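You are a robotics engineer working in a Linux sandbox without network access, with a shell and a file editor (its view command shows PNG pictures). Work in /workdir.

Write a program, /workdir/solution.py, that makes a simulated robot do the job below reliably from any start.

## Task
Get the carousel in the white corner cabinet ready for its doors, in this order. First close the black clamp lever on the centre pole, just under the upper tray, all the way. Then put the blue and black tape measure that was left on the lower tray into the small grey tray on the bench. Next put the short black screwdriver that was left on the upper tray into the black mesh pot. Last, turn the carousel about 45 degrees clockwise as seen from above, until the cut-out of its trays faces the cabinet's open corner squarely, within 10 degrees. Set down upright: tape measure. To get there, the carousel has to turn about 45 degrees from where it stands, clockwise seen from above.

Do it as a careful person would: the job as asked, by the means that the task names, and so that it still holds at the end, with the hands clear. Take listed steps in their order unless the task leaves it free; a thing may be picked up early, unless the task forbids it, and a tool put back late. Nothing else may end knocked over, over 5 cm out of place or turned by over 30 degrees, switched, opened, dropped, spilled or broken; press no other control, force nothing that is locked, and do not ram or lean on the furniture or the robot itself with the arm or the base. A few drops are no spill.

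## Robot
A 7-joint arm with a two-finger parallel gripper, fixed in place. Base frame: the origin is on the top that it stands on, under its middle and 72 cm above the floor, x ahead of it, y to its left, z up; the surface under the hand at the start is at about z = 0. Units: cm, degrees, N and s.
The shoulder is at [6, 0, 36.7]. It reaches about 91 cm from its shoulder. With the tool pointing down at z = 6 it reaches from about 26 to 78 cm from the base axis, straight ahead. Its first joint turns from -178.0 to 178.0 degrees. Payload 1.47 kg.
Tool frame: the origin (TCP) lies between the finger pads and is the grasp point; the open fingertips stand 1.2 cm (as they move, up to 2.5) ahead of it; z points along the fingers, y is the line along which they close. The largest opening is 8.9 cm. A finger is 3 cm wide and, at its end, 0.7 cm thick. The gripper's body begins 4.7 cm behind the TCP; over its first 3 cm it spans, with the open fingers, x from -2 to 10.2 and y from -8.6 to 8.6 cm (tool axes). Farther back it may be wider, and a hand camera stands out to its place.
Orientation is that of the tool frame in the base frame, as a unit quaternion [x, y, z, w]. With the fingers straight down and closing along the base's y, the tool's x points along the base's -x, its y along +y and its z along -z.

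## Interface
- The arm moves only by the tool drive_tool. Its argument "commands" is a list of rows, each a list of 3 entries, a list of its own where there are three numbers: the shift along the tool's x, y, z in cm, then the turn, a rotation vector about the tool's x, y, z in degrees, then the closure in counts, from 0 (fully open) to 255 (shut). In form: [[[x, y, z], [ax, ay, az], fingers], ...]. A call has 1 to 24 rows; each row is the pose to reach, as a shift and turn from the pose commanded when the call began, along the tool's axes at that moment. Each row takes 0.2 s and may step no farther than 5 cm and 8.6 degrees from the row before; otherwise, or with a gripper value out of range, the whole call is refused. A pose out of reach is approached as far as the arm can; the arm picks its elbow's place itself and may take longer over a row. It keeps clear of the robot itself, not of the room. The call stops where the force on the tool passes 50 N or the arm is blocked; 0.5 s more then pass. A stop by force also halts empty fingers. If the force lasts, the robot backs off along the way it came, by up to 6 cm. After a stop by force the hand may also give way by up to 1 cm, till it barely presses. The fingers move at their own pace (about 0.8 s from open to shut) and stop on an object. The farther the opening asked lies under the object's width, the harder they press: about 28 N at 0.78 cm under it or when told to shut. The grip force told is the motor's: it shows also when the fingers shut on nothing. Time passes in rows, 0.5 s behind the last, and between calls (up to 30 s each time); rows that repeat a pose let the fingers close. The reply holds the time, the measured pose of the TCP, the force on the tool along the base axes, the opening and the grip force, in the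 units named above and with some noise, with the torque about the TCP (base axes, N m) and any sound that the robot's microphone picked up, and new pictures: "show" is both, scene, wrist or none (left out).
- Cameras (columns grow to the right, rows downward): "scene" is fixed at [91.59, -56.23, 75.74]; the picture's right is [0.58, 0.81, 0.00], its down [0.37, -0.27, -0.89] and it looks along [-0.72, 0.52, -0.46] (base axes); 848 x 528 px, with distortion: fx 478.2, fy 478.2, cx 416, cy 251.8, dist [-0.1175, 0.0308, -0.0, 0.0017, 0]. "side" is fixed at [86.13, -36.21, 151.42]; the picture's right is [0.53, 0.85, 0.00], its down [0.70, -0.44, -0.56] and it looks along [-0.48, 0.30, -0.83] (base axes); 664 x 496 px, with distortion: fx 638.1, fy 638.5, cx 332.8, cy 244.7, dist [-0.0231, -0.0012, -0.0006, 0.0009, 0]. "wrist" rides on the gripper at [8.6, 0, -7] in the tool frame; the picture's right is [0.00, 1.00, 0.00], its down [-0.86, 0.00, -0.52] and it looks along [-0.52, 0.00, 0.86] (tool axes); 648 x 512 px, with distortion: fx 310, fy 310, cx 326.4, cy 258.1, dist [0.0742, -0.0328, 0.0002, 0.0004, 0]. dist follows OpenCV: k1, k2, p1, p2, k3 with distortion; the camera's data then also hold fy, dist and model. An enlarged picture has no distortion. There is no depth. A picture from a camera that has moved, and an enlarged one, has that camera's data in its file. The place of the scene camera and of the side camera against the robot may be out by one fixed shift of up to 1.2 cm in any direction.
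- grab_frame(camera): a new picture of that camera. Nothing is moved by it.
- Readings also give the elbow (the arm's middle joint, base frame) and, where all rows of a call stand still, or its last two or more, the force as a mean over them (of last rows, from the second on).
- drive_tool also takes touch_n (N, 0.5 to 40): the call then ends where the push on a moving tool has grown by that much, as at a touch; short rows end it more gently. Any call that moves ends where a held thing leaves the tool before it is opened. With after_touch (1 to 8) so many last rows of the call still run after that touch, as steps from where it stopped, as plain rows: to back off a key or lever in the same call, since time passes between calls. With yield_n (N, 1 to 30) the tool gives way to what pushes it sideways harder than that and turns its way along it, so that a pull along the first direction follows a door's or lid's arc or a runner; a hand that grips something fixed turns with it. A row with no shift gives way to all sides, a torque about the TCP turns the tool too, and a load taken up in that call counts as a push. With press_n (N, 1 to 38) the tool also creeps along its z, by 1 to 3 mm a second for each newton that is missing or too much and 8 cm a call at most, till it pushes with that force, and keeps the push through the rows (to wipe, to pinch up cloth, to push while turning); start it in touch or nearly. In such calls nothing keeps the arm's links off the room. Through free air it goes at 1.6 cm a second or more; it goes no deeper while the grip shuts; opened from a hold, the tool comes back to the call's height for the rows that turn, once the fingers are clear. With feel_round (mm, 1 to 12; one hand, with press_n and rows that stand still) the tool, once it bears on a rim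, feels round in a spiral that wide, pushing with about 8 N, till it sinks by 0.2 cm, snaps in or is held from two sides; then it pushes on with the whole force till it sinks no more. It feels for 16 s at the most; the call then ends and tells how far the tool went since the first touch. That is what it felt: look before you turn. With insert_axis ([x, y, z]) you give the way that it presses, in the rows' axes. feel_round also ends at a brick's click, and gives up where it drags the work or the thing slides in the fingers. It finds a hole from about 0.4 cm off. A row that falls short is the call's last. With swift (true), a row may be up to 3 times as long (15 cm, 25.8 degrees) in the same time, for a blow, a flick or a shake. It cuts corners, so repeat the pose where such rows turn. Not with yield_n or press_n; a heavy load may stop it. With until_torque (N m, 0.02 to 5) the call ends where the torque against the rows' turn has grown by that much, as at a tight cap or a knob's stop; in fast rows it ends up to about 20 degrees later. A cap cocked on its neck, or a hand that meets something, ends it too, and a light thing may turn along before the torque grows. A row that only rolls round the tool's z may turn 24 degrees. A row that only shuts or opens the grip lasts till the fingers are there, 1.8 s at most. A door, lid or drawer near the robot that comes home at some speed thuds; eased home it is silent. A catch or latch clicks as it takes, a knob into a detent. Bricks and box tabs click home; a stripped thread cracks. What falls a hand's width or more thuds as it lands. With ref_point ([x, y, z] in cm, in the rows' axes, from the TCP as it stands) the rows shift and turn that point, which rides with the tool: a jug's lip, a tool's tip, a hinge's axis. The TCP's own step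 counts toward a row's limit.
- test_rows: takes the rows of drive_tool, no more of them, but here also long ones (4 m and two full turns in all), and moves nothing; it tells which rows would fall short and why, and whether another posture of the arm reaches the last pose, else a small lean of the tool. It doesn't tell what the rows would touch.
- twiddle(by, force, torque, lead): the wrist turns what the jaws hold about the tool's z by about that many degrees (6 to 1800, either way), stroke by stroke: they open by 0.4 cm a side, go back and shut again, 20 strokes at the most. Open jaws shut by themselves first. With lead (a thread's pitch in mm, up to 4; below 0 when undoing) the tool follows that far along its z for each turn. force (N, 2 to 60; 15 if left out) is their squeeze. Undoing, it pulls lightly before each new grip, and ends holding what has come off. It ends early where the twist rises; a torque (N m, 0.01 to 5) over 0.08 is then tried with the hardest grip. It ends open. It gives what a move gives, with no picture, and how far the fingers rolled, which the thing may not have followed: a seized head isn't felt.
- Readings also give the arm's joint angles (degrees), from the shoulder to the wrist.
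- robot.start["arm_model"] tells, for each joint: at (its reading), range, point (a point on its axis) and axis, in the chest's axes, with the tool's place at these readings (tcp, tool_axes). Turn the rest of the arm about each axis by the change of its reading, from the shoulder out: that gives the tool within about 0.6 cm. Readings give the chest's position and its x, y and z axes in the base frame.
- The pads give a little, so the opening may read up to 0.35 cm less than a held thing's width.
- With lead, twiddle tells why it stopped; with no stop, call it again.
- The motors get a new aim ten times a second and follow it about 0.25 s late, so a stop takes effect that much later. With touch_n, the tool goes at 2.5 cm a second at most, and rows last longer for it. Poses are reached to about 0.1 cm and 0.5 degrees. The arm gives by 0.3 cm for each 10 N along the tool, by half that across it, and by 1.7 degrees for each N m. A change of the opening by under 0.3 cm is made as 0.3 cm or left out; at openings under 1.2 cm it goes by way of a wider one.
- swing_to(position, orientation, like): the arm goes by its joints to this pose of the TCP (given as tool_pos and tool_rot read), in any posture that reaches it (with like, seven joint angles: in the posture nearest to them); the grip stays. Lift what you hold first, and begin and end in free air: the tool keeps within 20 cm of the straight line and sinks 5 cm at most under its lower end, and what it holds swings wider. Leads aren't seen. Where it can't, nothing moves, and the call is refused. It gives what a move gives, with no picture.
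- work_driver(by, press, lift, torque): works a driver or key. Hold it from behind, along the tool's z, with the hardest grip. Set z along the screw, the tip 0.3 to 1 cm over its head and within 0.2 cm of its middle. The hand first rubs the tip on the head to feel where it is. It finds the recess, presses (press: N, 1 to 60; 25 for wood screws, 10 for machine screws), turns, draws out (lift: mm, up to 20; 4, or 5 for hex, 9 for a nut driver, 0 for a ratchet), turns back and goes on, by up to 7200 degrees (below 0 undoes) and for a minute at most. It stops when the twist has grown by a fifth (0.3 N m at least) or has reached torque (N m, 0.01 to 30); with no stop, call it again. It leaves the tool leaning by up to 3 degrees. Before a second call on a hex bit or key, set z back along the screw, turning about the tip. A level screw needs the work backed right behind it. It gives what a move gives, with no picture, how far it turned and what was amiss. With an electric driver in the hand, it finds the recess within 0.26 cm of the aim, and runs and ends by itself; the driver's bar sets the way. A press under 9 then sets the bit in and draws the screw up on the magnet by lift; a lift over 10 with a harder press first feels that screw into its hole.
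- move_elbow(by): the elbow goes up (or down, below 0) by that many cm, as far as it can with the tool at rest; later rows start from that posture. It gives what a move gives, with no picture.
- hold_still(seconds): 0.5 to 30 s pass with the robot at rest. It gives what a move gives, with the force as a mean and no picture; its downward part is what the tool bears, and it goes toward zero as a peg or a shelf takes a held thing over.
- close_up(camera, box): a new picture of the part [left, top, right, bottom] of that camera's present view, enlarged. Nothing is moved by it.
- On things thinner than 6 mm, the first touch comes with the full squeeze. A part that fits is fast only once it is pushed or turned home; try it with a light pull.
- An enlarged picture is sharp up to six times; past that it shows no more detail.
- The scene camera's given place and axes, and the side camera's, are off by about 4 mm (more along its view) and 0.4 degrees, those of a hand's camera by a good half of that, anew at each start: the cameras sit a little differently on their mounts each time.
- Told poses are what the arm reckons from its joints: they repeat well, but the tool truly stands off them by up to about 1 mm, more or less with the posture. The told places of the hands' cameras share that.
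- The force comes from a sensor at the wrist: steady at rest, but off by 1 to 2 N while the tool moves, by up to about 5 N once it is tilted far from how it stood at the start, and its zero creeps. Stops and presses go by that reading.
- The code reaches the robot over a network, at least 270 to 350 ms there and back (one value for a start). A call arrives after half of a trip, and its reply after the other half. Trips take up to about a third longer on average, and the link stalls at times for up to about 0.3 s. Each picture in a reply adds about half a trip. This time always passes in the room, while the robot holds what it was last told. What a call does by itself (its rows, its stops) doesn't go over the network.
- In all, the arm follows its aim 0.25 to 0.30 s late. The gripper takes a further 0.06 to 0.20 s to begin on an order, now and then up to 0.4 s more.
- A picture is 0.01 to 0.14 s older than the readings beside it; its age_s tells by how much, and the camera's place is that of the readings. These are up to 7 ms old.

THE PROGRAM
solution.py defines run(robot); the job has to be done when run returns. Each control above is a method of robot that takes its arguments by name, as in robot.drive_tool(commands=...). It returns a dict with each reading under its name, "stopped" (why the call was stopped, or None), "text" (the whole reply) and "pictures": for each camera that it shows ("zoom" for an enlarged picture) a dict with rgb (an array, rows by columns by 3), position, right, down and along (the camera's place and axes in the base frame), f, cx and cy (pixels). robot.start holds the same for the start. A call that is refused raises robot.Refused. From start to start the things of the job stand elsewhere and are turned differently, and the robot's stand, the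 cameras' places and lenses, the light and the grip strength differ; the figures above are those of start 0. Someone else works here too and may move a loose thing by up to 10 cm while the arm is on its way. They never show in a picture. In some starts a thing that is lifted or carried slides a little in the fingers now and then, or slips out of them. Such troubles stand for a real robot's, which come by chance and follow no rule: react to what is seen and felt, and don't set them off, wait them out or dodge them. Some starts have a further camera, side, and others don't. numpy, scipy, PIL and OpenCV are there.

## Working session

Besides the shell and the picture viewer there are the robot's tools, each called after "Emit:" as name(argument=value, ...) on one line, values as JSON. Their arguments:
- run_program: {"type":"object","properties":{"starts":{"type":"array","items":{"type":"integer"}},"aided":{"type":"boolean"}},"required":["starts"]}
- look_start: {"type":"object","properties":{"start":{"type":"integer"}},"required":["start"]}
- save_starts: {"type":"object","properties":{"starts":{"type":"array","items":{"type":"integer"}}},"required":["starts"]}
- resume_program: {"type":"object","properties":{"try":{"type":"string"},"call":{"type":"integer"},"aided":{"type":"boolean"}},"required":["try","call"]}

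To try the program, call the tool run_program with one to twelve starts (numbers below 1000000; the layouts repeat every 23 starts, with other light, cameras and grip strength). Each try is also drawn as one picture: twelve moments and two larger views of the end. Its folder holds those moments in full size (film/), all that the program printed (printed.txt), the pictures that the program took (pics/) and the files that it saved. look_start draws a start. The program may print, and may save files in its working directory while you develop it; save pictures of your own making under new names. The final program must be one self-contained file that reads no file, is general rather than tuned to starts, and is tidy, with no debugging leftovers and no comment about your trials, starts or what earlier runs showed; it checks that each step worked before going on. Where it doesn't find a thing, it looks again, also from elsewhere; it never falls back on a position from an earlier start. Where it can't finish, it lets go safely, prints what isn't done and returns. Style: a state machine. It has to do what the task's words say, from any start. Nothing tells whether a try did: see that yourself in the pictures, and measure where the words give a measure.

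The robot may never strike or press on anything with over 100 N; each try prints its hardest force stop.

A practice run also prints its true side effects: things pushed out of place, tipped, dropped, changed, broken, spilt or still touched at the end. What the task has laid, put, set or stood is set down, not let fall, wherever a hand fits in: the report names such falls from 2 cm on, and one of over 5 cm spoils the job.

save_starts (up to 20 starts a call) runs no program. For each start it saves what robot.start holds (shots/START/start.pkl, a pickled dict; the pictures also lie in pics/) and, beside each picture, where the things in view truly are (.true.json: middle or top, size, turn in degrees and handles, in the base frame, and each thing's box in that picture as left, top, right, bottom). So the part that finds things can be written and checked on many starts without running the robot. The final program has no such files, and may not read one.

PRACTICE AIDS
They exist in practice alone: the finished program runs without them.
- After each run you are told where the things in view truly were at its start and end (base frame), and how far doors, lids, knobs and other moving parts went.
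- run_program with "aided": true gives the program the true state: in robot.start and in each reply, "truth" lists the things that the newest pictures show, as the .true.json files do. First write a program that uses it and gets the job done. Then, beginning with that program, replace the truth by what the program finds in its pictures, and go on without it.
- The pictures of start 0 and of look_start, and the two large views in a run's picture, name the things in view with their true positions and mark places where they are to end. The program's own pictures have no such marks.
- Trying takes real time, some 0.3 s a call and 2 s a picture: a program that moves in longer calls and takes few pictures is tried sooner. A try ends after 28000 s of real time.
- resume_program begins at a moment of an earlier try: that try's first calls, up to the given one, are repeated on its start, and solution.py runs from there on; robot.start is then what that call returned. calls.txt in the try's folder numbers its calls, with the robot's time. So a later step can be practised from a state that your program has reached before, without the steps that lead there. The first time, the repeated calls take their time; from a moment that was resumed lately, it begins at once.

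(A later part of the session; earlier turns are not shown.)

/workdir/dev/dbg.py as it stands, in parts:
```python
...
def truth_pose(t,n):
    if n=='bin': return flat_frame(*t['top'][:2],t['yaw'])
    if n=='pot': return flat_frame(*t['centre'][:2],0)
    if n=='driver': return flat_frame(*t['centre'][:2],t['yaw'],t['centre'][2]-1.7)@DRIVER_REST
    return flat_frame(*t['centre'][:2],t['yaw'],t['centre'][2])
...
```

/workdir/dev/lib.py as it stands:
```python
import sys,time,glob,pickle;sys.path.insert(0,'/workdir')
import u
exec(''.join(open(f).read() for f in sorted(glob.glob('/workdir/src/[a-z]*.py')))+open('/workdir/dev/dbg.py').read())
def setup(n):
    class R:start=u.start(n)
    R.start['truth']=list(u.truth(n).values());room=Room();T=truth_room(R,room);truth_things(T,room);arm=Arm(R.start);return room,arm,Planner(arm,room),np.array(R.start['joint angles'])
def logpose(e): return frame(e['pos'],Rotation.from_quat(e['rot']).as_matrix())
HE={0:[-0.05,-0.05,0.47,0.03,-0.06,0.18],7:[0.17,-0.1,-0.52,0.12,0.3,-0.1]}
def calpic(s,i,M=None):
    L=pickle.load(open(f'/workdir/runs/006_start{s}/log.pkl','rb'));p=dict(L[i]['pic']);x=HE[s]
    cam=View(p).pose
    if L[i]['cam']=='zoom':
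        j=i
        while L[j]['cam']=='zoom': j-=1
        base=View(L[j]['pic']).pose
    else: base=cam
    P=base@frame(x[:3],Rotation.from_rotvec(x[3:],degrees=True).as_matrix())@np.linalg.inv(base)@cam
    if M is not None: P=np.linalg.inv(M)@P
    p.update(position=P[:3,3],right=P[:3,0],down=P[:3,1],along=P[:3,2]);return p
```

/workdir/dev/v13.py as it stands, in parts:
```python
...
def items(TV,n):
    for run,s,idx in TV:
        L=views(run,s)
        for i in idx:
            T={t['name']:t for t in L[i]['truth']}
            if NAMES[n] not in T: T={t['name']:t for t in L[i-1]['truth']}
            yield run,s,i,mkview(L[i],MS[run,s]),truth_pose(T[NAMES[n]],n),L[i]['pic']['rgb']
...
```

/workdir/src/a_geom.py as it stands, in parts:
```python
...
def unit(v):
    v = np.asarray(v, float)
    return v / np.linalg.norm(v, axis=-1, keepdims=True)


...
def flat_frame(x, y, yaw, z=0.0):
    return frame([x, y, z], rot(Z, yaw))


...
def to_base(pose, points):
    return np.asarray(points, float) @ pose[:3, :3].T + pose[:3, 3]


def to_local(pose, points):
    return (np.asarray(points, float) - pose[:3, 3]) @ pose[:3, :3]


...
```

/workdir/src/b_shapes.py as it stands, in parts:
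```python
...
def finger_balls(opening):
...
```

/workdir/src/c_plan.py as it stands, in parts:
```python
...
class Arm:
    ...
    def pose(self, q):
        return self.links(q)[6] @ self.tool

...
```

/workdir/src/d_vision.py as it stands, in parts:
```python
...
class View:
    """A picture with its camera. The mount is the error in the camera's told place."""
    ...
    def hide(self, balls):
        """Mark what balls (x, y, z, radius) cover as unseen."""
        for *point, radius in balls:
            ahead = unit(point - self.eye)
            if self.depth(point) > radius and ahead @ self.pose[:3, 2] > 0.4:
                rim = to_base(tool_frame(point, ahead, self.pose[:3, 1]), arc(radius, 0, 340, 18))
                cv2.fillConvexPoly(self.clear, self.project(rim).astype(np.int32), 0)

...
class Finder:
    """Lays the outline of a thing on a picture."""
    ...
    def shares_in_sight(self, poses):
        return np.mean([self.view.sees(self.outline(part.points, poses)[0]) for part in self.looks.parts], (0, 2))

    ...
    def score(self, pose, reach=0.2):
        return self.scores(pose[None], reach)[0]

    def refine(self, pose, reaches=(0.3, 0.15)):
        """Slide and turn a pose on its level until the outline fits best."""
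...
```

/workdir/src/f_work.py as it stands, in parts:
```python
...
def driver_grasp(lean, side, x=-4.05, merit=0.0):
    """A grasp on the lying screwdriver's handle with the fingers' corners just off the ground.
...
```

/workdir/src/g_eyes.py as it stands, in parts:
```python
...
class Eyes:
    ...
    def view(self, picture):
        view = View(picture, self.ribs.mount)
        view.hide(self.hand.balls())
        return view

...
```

```bash
cd /workdir; ls runs/013_start4 runs/016_start10; grep -n -A24 'driver: pick' runs/013_start4/printed.txt | cut -c1-200 | head -40; grep -n '#14[0-9]\|#12[2-9]\|#13' runs/016_start10/full.txt | cut -c1-180 | head -14; for r in runs/016_start*; do echo $r; awk '/: place/{p=1} /check_placed|recover/{p=0} p&&/swing/{print}' $r/full.txt | sed -E 's/.*\] ([0-9.]+) \[.*/\1/' | tr '\n' ' '; echo; done
```

```text
runs/013_start4:
calls.txt
film
film.png
log.pkl
moves.pkl
pics
printed.txt
solution.py

runs/016_start10:
calls.txt
film
film.png
full.txt
log.pkl
moves.pkl
pics
printed.txt
solution.py
98:driver: pick
99-  #81 swing 138.9 [-65, 1, 31, 97, 17, 110, -158] dev 1.3 [40.27, -13.69, 44.77] 8.88 [-0.2, 0.0, 0.8]  
100-  #82 swing 141.1 [-55, -4, 40, 91, 30, 114, -161] dev 3.4 [43.48, 3.69, 51.92] 8.88 [-0.6, -0.2, 0.6]  
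101-  #83 swing 143.2 [-45, -8, 49, 86, 44, 119, -163] dev 6.7 [37.7, 21.45, 58.81] 8.88 [-0.5, -0.7, 1.0]  
102-  #84 swing 144.5 [-36, -12, 58, 80, 57, 124, -165] dev 5.7 [23.7, 34.87, 64.43] 8.88 [-0.3, -0.6, 1.1]  
103-    study True
104-    cab [21.3  69.36] yaw -89.89 turn 43.90 mount [-0.04 -0.19  0.01 -0.06  0.11 -0.01] true [21.2, 69.3] 44.5
105-    spot driver [11.8 53.4 42.2] 102 score 0.76 err [0.13 0.12 0.  ] yaw -1.3 tilt 0
106-    grasp w 3.5 twist 0 flat False lean 32 cam 1.0 staged False 0.5s
107-  #87 drive 149.2 1 [23.77, 34.99, 64.41] F [-0.3, -0.9, 1.1] w 6.48 0.0  
108-  #88 swing 152.6 [-35, 6, 65, 84, 39, 119, -131] dev 6.7 [30.43, 29.96, 57.19] 6.48 [-0.6, -0.7, 1.2]  
109-  #89 swing 154.6 [-44, 24, 89, 85, 20, 113, -83] dev 0.2 [32.08, 28.07, 54.59] 6.48 [-0.2, -1.0, 1.0]  
110-  #90 swing 156.0 [-48, 28, 106, 82, 12, 101, -66] dev 1.0 [31.95, 32.68, 59.76] 6.48 [-0.5, -0.5, 1.1]  
111-  #91 swing 157.3 [-48, 28, 113, 84, 7, 93, -59] dev 2.7 [30.11, 36.44, 60.85] 6.48 [-0.2, -0.1, 0.7]  
112-  #92 swing 159.5 [-47, 38, 138, 122, -22, 56, -4] dev 2.0 [13.51, 45.33, 51.02] 6.48 [0.1, 0.1, 0.7]  
113-    spot driver [11.8 53.3 42.2] 102 score 0.85 err [0.13 0.04 0.  ] yaw -1.3 tilt 0
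114-  #94 drive 164.5 9 [12.65, 49.34, 44.27] F [-0.4, 0.1, 0.6] w 6.48 0.1  
115-  #95 drive 166.0 1 [12.64, 49.33, 44.3] F [-0.5, 0.1, 0.7] w 3.6 27.8  
116-  #96 drive 167.7 4 [12.63, 49.43, 46.23] F [-0.4, 0.0, -0.3] w 3.6 28.0  
117-driver: place
118-  #97 swing 170.8 [-65, 43, 133, 123, -8, 61, 6] dev 1.9 [26.04, 38.05, 50.88] 0.0 [-0.1, -0.1, 1.2] the held thing left the tool; the commanded pose is now the measured one 
119-  setback: the held thing left the fingers
120-driver: recover
121:driver: pick
122-  #98 swing 174.2 [-98, 39, 138, 120, 45, 79, -108] dev 5.3 [25.87, 30.61, 62.33] 0.0 [-1.0, -1.2, 1.8]  
123-  #99 drive 176.3 1 [25.86, 30.62, 62.31] F [-1.0, -1.4, 1.6] w 8.88 0.0  
124-    study True
125-    cab [21.29 69.38] yaw -89.89 turn 44.40 mount [-0.   -0.18  0.02 -0.04  0.09 -0.01] true [21.2, 69.3] 44.5
126-    spot driver [27.3 42.8 42.2] 89 score 0.79 err [-0.19  0.28  0.3 ] yaw 6.4 tilt 95
127-  setback: no way was found to move the driver
128:driver: pick
129-    study True
130-    cab [21.28 69.42] yaw -89.89 turn 43.90 mount [ 0.06 -0.16  0.05 -0.02  0.03 -0.04] true [21.2, 69.3] 44.5
131-    spot driver [27.3 42.8 42.2] 89 score 0.79 err [-0.18  0.32  0.3 ] yaw 6.4 tilt 95
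132-  setback: no way was found to move the driver
133:driver: pick
134-    study True
135-    cab [21.26 69.43] yaw -89.89 turn 43.90 mount [ 0.05 -0.17  0.07 -0.02  0.03 -0.02] true [21.2, 69.3] 44.5
136-    spot driver [27.3 42.8 42.2] 90 score 0.79 err [-0.23  0.33  0.3 ] yaw 7.0 tilt 95
137-  setback: no way was found to move the driver
18:  #13 swing 20.4 [33, -34, -80, 111, -8, 81, -88] dev 0.3 [32.7, -33.33, 37.98] 8.88 [0.1, 0.1, -0.5]  
144:  #122 drive 243.4 6 [15.31, -18.24, 24.13] F [-0.6, -0.1, -0.3] w 3.4 27.9  
146:  #124 drive 246.5 8 [15.29, -23.19, 22.66] F [-0.8, -0.2, -0.5] w 3.4 28.5  
147:  #125 drive 247.8 2 [15.22, -23.11, 22.63] F [-0.6, -0.2, -0.5] w 3.4 28.0  
148:  #126 drive 253.0 21 [15.24, -23.02, 12.63] F [-0.5, -0.3, -0.4] w 3.4 27.6  
149:  #127 drive 256.1 11 [15.3, -23.11, 11.2] F [-0.4, -0.5, -0.6] w 3.4 28.5  
150:  #128 drive 258.0 1 [15.3, -23.11, 11.2] F [-0.7, -0.4, 0.1] w 4.14 0.1  
151:  #129 hold_ 259.5 0 [15.3, -23.11, 11.2] F [-0.6, -0.5, 0.2] w 4.14 0.0  
152:  #130 drive 261.6 6 [15.31, -23.15, 12.73] F [-0.9, 0.0, 0.2] w 4.14 0.1  
153:  #131 hold_ 263.1 0 [15.32, -23.15, 12.73] F [-0.9, 0.1, 0.4] w 4.14 0.1  
155:  #132 drive 266.4 12 [15.26, -23.11, 22.61] F [-0.6, -0.1, -0.1] w 4.14 0.1  
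157:  #133 swing 268.8 [-128, 69, 92, 122, -49, 103, -51] dev 2.9 [25.72, -26.08, 20.44] 4.14 [-0.9, 0.0, 0.1]  
158:  #134 drive 270.6 1 [25.7, -26.06, 20.42] F [-0.9, 0.1, 0.1] w 8.88 0.1  
162:  #138 swing 275.7 [-107, 60, 111, 120, -11, 88, -75] dev 0.8 [40.73, -1.29, 40.27] 8.88 [-0.8, 0.0, -0.4]  
runs/016_start1
3.19 3.19 3.19 3.19 3.19 3.19 3.56 3.56 4.15 4.15 4.15 4.15 4.15 6.48 6.48 3.56 3.56 3.56 3.56 3.56 3.56 3.56 3.56 
runs/016_start10
7.22 7.22 7.22 7.22 7.22 7.22 7.22 7.22 7.22 7.22 7.22 7.22 0.0 3.55 3.55 3.55 3.55 3.55 3.55 3.55 3.55 3.55 3.55 3.48 
runs/016_start12
3.2 3.2 3.2 3.2 3.2 3.2 3.2 3.2 3.2 3.2 3.2 3.2 3.2 3.2 
runs/016_start2
3.2 3.2 3.2 3.2 3.2 3.2 3.2 3.2 3.2 
runs/016_start3
7.21 7.21 7.21 7.21 7.21 7.21 
runs/016_start5
3.19 3.19 3.19 3.19 3.19 3.19 3.61 3.61 3.61 3.61 3.61 3.61 3.61 3.61 
```

```bash
cd /workdir/dev; cat > v24.py <<'EOF'
from lib import *
T=[]
for s in (2,3,12):
    L=pickle.load(open(f'../runs/016_start{s}/log.pkl','rb'))
    txt=open(f'../runs/016_start{s}/full.txt').read()
    idx=[i for i,e in enumerate(L) if e['tag'].startswith('find bin')]
    i0=[i for i in idx if L[i]['cam']=='wrist'][1]
    print(s,[(i,L[i]['tag'],L[i]['cam']) for i in range(i0,min(len(L),i0+14))])
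    for i in range(i0+2,i0+6):
        T.append(cv2.resize(np.ascontiguousarray(L[i]['pic']['rgb'][...,::-1]),(405,320)))
cv2.imwrite('../m.png',np.vstack([np.hstack(T[i:i+4]) for i in range(0,len(T),4)]))
EOF
python v24.py
```

```text
2 [(25, 'find bin', 'wrist'), (26, 'find bin', 'zoom'), (27, 'find bin', 'wrist'), (28, 'find bin', 'zoom'), (29, 'find bin', 'zoom'), (30, 'find tape', 'wrist'), (31, 'find tape', 'zoom'), (32, 'find tape', 'zoom'), (33, 'find tape', 'wrist'), (34, 'find tape', 'zoom'), (35, 'find tape', 'zoom'), (36, 'find tape', 'wrist'), (37, 'find tape', 'zoom'), (38, 'find tape', 'wrist')]
3 [(22, 'find bin', 'wrist'), (23, 'find bin', 'zoom'), (24, 'find bin', 'wrist'), (25, 'find bin', 'zoom'), (26, 'find bin', 'zoom'), (27, 'find tape', 'wrist'), (28, 'find tape', 'zoom'), (29, 'find tape', 'zoom'), (30, 'find tape', 'wrist'), (31, 'find tape', 'zoom'), (32, 'find tape', 'zoom'), (33, 'find tape', 'wrist'), (34, 'find tape', 'zoom'), (35, 'find tape', 'zoom')]
12 [(22, 'find bin', 'wrist'), (23, 'find bin', 'zoom'), (24, 'find bin', 'wrist'), (25, 'find bin', 'zoom'), (26, 'find bin', 'zoom'), (27, 'find tape', 'wrist'), (28, 'find tape', 'zoom'), (29, 'confirm tape', 'wrist'), (30, 'confirm tape', 'wrist'), (31, 'confirm bin', 'wrist'), (32, 'find bin', 'wrist'), (33, 'find bin', 'zoom'), (34, 'find bin', 'wrist'), (35, 'find bin', 'zoom')]
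```

View /workdir/m.png

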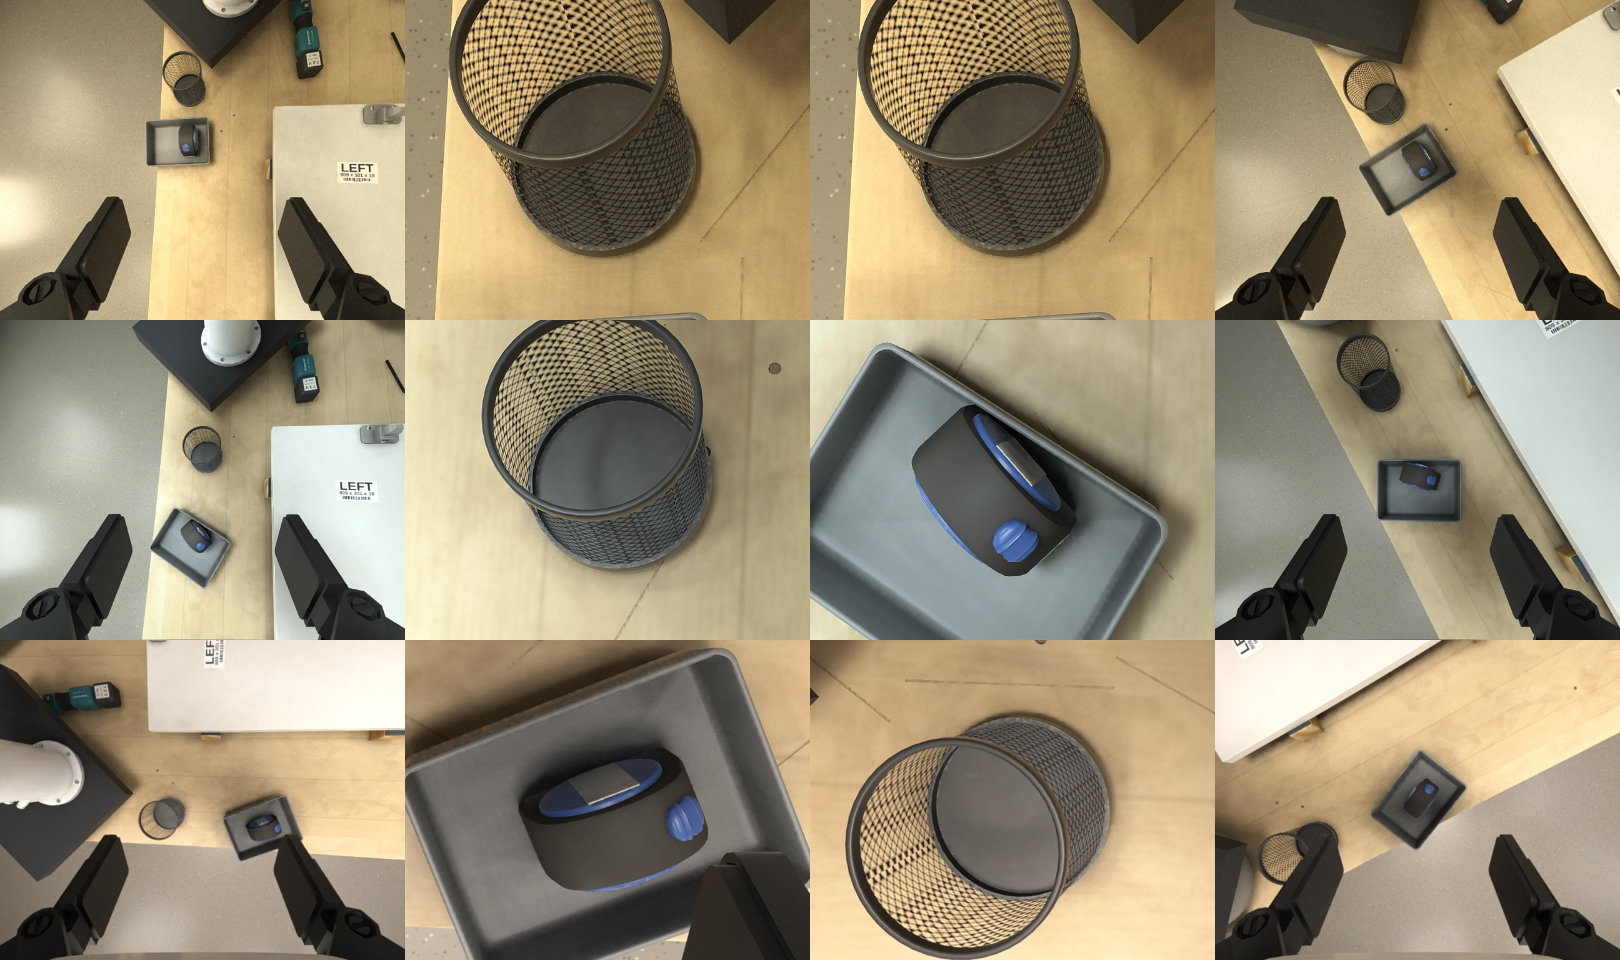

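```bash
cd /workdir/dev; cat > v25.py <<'EOF'
from lib import *
np.set_printoptions(precision=2,suppress=True,linewidth=200)
def parts(F,pose,reach=0.2):
    out=[];L=F.looks
    for p in L.parts:
        F.looks=L._replace(parts=[p._replace(face=None)]);out.append(F.score(pose,reach))
    F.looks=L
    e=unit(F.view.eye-pose[:3,3])@pose[:3,:3]
    return np.array(out),np.array([1 if p.face is None else np.clip(3*(e@p.face-0.1),0,1) for p in L.parts])
for r in sorted(glob.glob('../runs/01[236]_start*')):
    L=pickle.load(open(r+'/log.pkl','rb'));n=0
    for i,e in enumerate(L):
        if e['cam'] not in('wrist','zoom') or not e['truth']: continue
        T={t['name']:t for t in e['truth']}
        if 'tape measure' not in T or 'pos' not in e: continue
        t=T['tape measure'];P=truth_pose(t,'tape');v=View(e['pic'])
        if abs(t.get('tilt',0))>5 or e['w']<4 and e['w']>1: continue
        fb=finger_balls(e['w']);v.hide(np.column_stack([to_base(logpose(e),fb[:,:3]),fb[:,3]+.35]))
        F=Finder('tape',v)
        if F.shares_in_sight(P[None])[0]<0.9 or e['cam']!='zoom': continue
        best=max([F.refine(P@flat_frame(0,0,a),(0.5,0.3,0.15)) for a in (0,180)],key=F.score)
        s,w=parts(F,best);n+=1
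        if n<6: print(r[8:],i,e['tag'],'z %.1f'%P[2,3],'%.2f'%F.score(best),s,w,'off %.2f'%np.linalg.norm(best[:3,3]-P[:3,3]))
EOF
OMP_NUM_THREADS=1 python v25.py
```

```text
013_start0 12 find tape z 12.7 0.79 [0.83 0.03 0.66 0.56] [1.   0.   0.3  0.51] off 0.52
013_start0 18 find tape z 12.7 0.79 [ 0.79 -0.1   0.68  0.84] [1.   0.   0.02 0.41] off 0.16
013_start0 23 find bin z 3.7 0.68 [ 0.63 -0.22  0.66  0.92] [1. 0. 0. 1.] off 0.27
013_start0 25 find bin z 3.7 0.67 [ 0.61 -0.2   0.61  0.91] [1. 0. 0. 1.] off 0.27
013_start4 12 find tape z 12.7 0.90 [0.93 0.06 0.84 0.86] [1.   0.   1.   0.11] off 0.32
013_start4 18 find tape z 12.7 0.87 [0.9  0.07 0.83 0.83] [1.  0.  1.  0.1] off 0.16
013_start4 23 find bin z 3.7 0.71 [ 0.67 -0.13  0.64  0.92] [1.   0.   0.18 1.  ] off 0.24
013_start4 25 find bin z 3.7 0.69 [ 0.63 -0.32  0.64  0.92] [1.   0.   0.18 1.  ] off 0.19
016_start1 12 find tape z 12.7 0.92 [0.93 0.03 0.79 0.86] [1.   0.   0.09 0.42] off 0.29
016_start1 18 find tape z 12.7 0.91 [0.93 0.14 0.72 0.86] [1.   0.   0.16 0.44] off 0.27
016_start1 23 find bin z 3.7 0.68 [0.63 0.63 0.2  0.9 ] [1. 0. 0. 1.] off 0.13
016_start1 25 find bin z 3.7 0.67 [0.61 0.53 0.2  0.88] [1. 0. 0. 1.] off 0.13
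016_start10 12 find tape z 12.7 0.91 [ 0.92  0.91 -0.02  0.84] [1. 1. 0. 1.] off 0.40
016_start10 18 find tape z 12.7 0.90 [ 0.9   0.9  -0.07  0.88] [1. 1. 0. 1.] off 0.47
016_start10 23 find bin z 3.7 0.77 [ 0.73  0.82 -0.02  0.94] [1.   0.02 0.   1.  ] off 0.30
016_start10 25 find bin z 3.7 0.74 [ 0.7   0.79 -0.08  0.91] [1.   0.02 0.   1.  ] off 0.30
016_start12 12 find tape z 12.7 0.91 [ 0.94 -0.05  0.85  0.83] [1.   0.   1.   0.32] off 0.59
016_start12 18 find tape z 12.7 0.91 [0.96 0.04 0.83 0.78] [1.   0.   1.   0.11] off 0.46
016_start12 23 find bin z 3.7 0.49 [ 0.53 -0.01  0.    0.81] [1.   0.   0.49 1.  ] off 0.73
016_start12 25 find bin z 3.7 0.53 [ 0.42 -0.08  0.59  0.91] [1.   0.   0.59 1.  ] off 0.26
016_start12 28 find tape z 3.7 0.62 [ 0.55 -0.15  0.66  0.91] [1. 0. 0. 1.] off 0.23
016_start2 9 find driver z 12.7 0.27 [ 0.35  0.01 -0.05  0.01] [1.   0.09 0.   1.  ] off 8.79
016_start2 15 find tape z 12.7 0.81 [0.8  0.29 0.39 0.86] [1. 0. 0. 1.] off 0.38
016_start2 21 find tape z 12.7 0.84 [ 0.84  0.68 -0.07  0.01] [1.   0.01 0.   0.  ] off 0.22
016_start2 26 find bin z 3.7 0.52 [0.42 0.01 0.58 0.92] [1.   0.   0.22 1.  ] off 0.20
016_start2 34 find tape z 3.7 0.51 [ 0.41 -0.14  0.6   0.91] [1.   0.   0.21 1.  ] off 0.18
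016_start3 12 find tape z 12.7 0.91 [0.93 0.88 0.06 0.87] [1.   1.   0.   0.55] off 0.28
016_start3 18 find tape z 12.7 0.91 [0.92 0.89 0.04 0.89] [1.   1.   0.   0.62] off 0.06
016_start3 23 find bin z 3.7 0.44 [ 0.37 -0.08  0.02  0.92] [1.   0.   0.23 1.  ] off 0.79
016_start3 26 find bin z 3.7 0.45 [ 0.37 -0.09  0.04  0.92] [1.   0.   0.23 1.  ] off 0.79
016_start3 34 find tape z 3.7 0.51 [ 0.54 -0.12 -0.12  0.42] [1.   0.   0.02 1.  ] off 0.90
016_start5 14 find driver z 12.7 0.19 [ 0.23  0.    0.   -0.01] [1. 0. 0. 1.] off 3.66
016_start5 20 find tape z 12.7 0.83 [ 0.84 -0.09  0.68  0.87] [1.   0.   0.16 1.  ] off 0.63
016_start5 26 find tape z 12.7 0.84 [ 0.84 -0.07  0.75  0.88] [1.   0.   0.14 1.  ] off 0.40
016_start5 31 find bin z 3.7 0.78 [0.75 0.05 0.62 0.92] [1. 0. 0. 1.] off 0.24
016_start5 33 find bin z 3.7 0.75 [0.71 0.02 0.58 0.92] [1. 0. 0. 1.] off 0.24
```

```bash
cd /workdir/dev; cat > v26.py <<'EOF'
from lib import *
np.set_printoptions(precision=2,suppress=True,linewidth=200)
ims=[]
for r in sorted(glob.glob('../runs/01[36]_start*')):
    L=pickle.load(open(r+'/log.pkl','rb'))
    for i,e in enumerate(L):
        if e['tag'] in('confirm pot','confirm bin') and e['cam']=='wrist':
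            T={t['name']:t for t in e['truth']};k='stubby screwdriver' if 'pot' in e['tag'] else 'tape measure'
            if k in T:
                print(r[8:],i,e['tag'],e['w'],to_local(logpose(e),T[k]['centre']),{a:b for a,b in T[k].items() if a not in('name','box','centre')})
            if 'pot' in e['tag'] or len(ims)<3: ims.append(cv2.resize(np.ascontiguousarray(e['pic']['rgb'][...,::-1]),(486,384)))
ims=ims[:9]
while len(ims)%3: ims.append(ims[0]*0)
cv2.imwrite('../m.png',np.vstack([np.hstack(ims[i:i+3]) for i in range(0,len(ims),3)]))
for l in (24,32,40): print(l,to_local(driver_grasp(l,1).tool,[0,0,0]))
EOF
OMP_NUM_THREADS=1 python v26.py
```

```text
013_start0 21 confirm bin 3.2 [-1.52 -0.01  1.66] {'size': [7.2, 3.2, 6.7], 'yaw': 36.0, 'tilt': 0, 'foot_top_z': [11.4, 18.1]}
013_start0 33 confirm pot 3.45 [-4.28  0.11  1.42] {'size': [9.5, 3.6, 3.3], 'yaw': -58.0, 'tilt': 65, 'foot_top_z': [13.4, 23.6], 'handles': [[10.1, -18.9, 20.8]]}
013_start0 37 confirm pot 3.4 [-4.3   0.02  1.71] {'size': [9.5, 3.6, 3.3], 'yaw': -31.0, 'tilt': 69, 'foot_top_z': [13.3, 23.5], 'handles': [[10.3, -19.1, 20.8]]}
013_start4 21 confirm bin 3.19 [-1.79  0.    1.78] {'size': [7.2, 3.2, 6.7], 'yaw': 66.0, 'tilt': 0, 'foot_top_z': [11.0, 17.8]}
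016_start1 21 confirm bin 3.19 [1.53 0.08 1.6 ] {'size': [7.2, 3.2, 6.7], 'yaw': -144.0, 'tilt': 36, 'foot_top_z': [8.1, 17.8]}
016_start1 33 confirm pot 3.56 [-3.2   0.16  3.13] {'size': [9.5, 3.6, 3.3], 'yaw': 0.0, 'tilt': 48, 'foot_top_z': [15.3, 24.6], 'handles': [[23.7, -22.7, 21.9]]}
016_start10 21 confirm bin 7.22 [0.22 0.   1.02] {'size': [7.2, 3.2, 6.7], 'yaw': 50.0, 'tilt': 39, 'foot_top_z': [9.8, 17.1]}
016_start10 33 confirm pot 3.4 [ 2.73 -0.04  3.32] {'size': [9.5, 3.6, 3.3], 'yaw': 0.0, 'tilt': 50, 'foot_top_z': [15.1, 24.8], 'handles': [[14.7, -18.2, 21.9]]}
016_start12 21 confirm bin 3.2 [-0.24 -0.03  1.83] {'size': [7.2, 3.2, 6.7], 'yaw': -8.0, 'tilt': 27, 'foot_top_z': [10.4, 19.9]}
016_start12 31 confirm bin 3.2 [0.06 0.03 2.23] {'size': [7.2, 3.2, 6.7], 'yaw': -21.0, 'tilt': 0, 'foot_top_z': [12.6, 19.4]}
016_start12 47 confirm bin 3.2 [ 0.15 -0.01  2.28] {'size': [7.2, 3.2, 6.7], 'yaw': -22.0, 'tilt': 1, 'foot_top_z': [12.6, 19.4]}
016_start12 64 confirm bin 3.2 [-0.09  0.02  2.22] {'size': [7.2, 3.2, 6.7], 'yaw': -21.0, 'tilt': 1, 'foot_top_z': [12.6, 19.3]}
016_start2 24 confirm bin 3.2 [-0.34 -0.05  1.39] {'size': [7.2, 3.2, 6.7], 'yaw': -41.0, 'tilt': 24, 'foot_top_z': [10.7, 19.8]}
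016_start3 21 confirm bin 7.21 [-0.14  0.07  1.83] {'size': [7.2, 3.2, 6.7], 'yaw': 1.0, 'tilt': 23, 'foot_top_z': [11.5, 19.0]}
016_start5 29 confirm bin 3.19 [-1.3  -0.04  2.24] {'size': [7.2, 3.2, 6.7], 'yaw': 90.0, 'tilt': 22, 'foot_top_z': [10.8, 19.7]}
016_start5 101 confirm pot 3.61 [2.05 0.09 3.79] {'size': [9.5, 3.6, 3.3], 'yaw': -32.0, 'tilt': 59, 'foot_top_z': [13.9, 23.8], 'handles': [[13.5, -21.4, 21.1]]}
24 [-2.88  0.    3.49]
32 [-2.36  0.    3.87]
40 [-1.82  0.    4.13]
```

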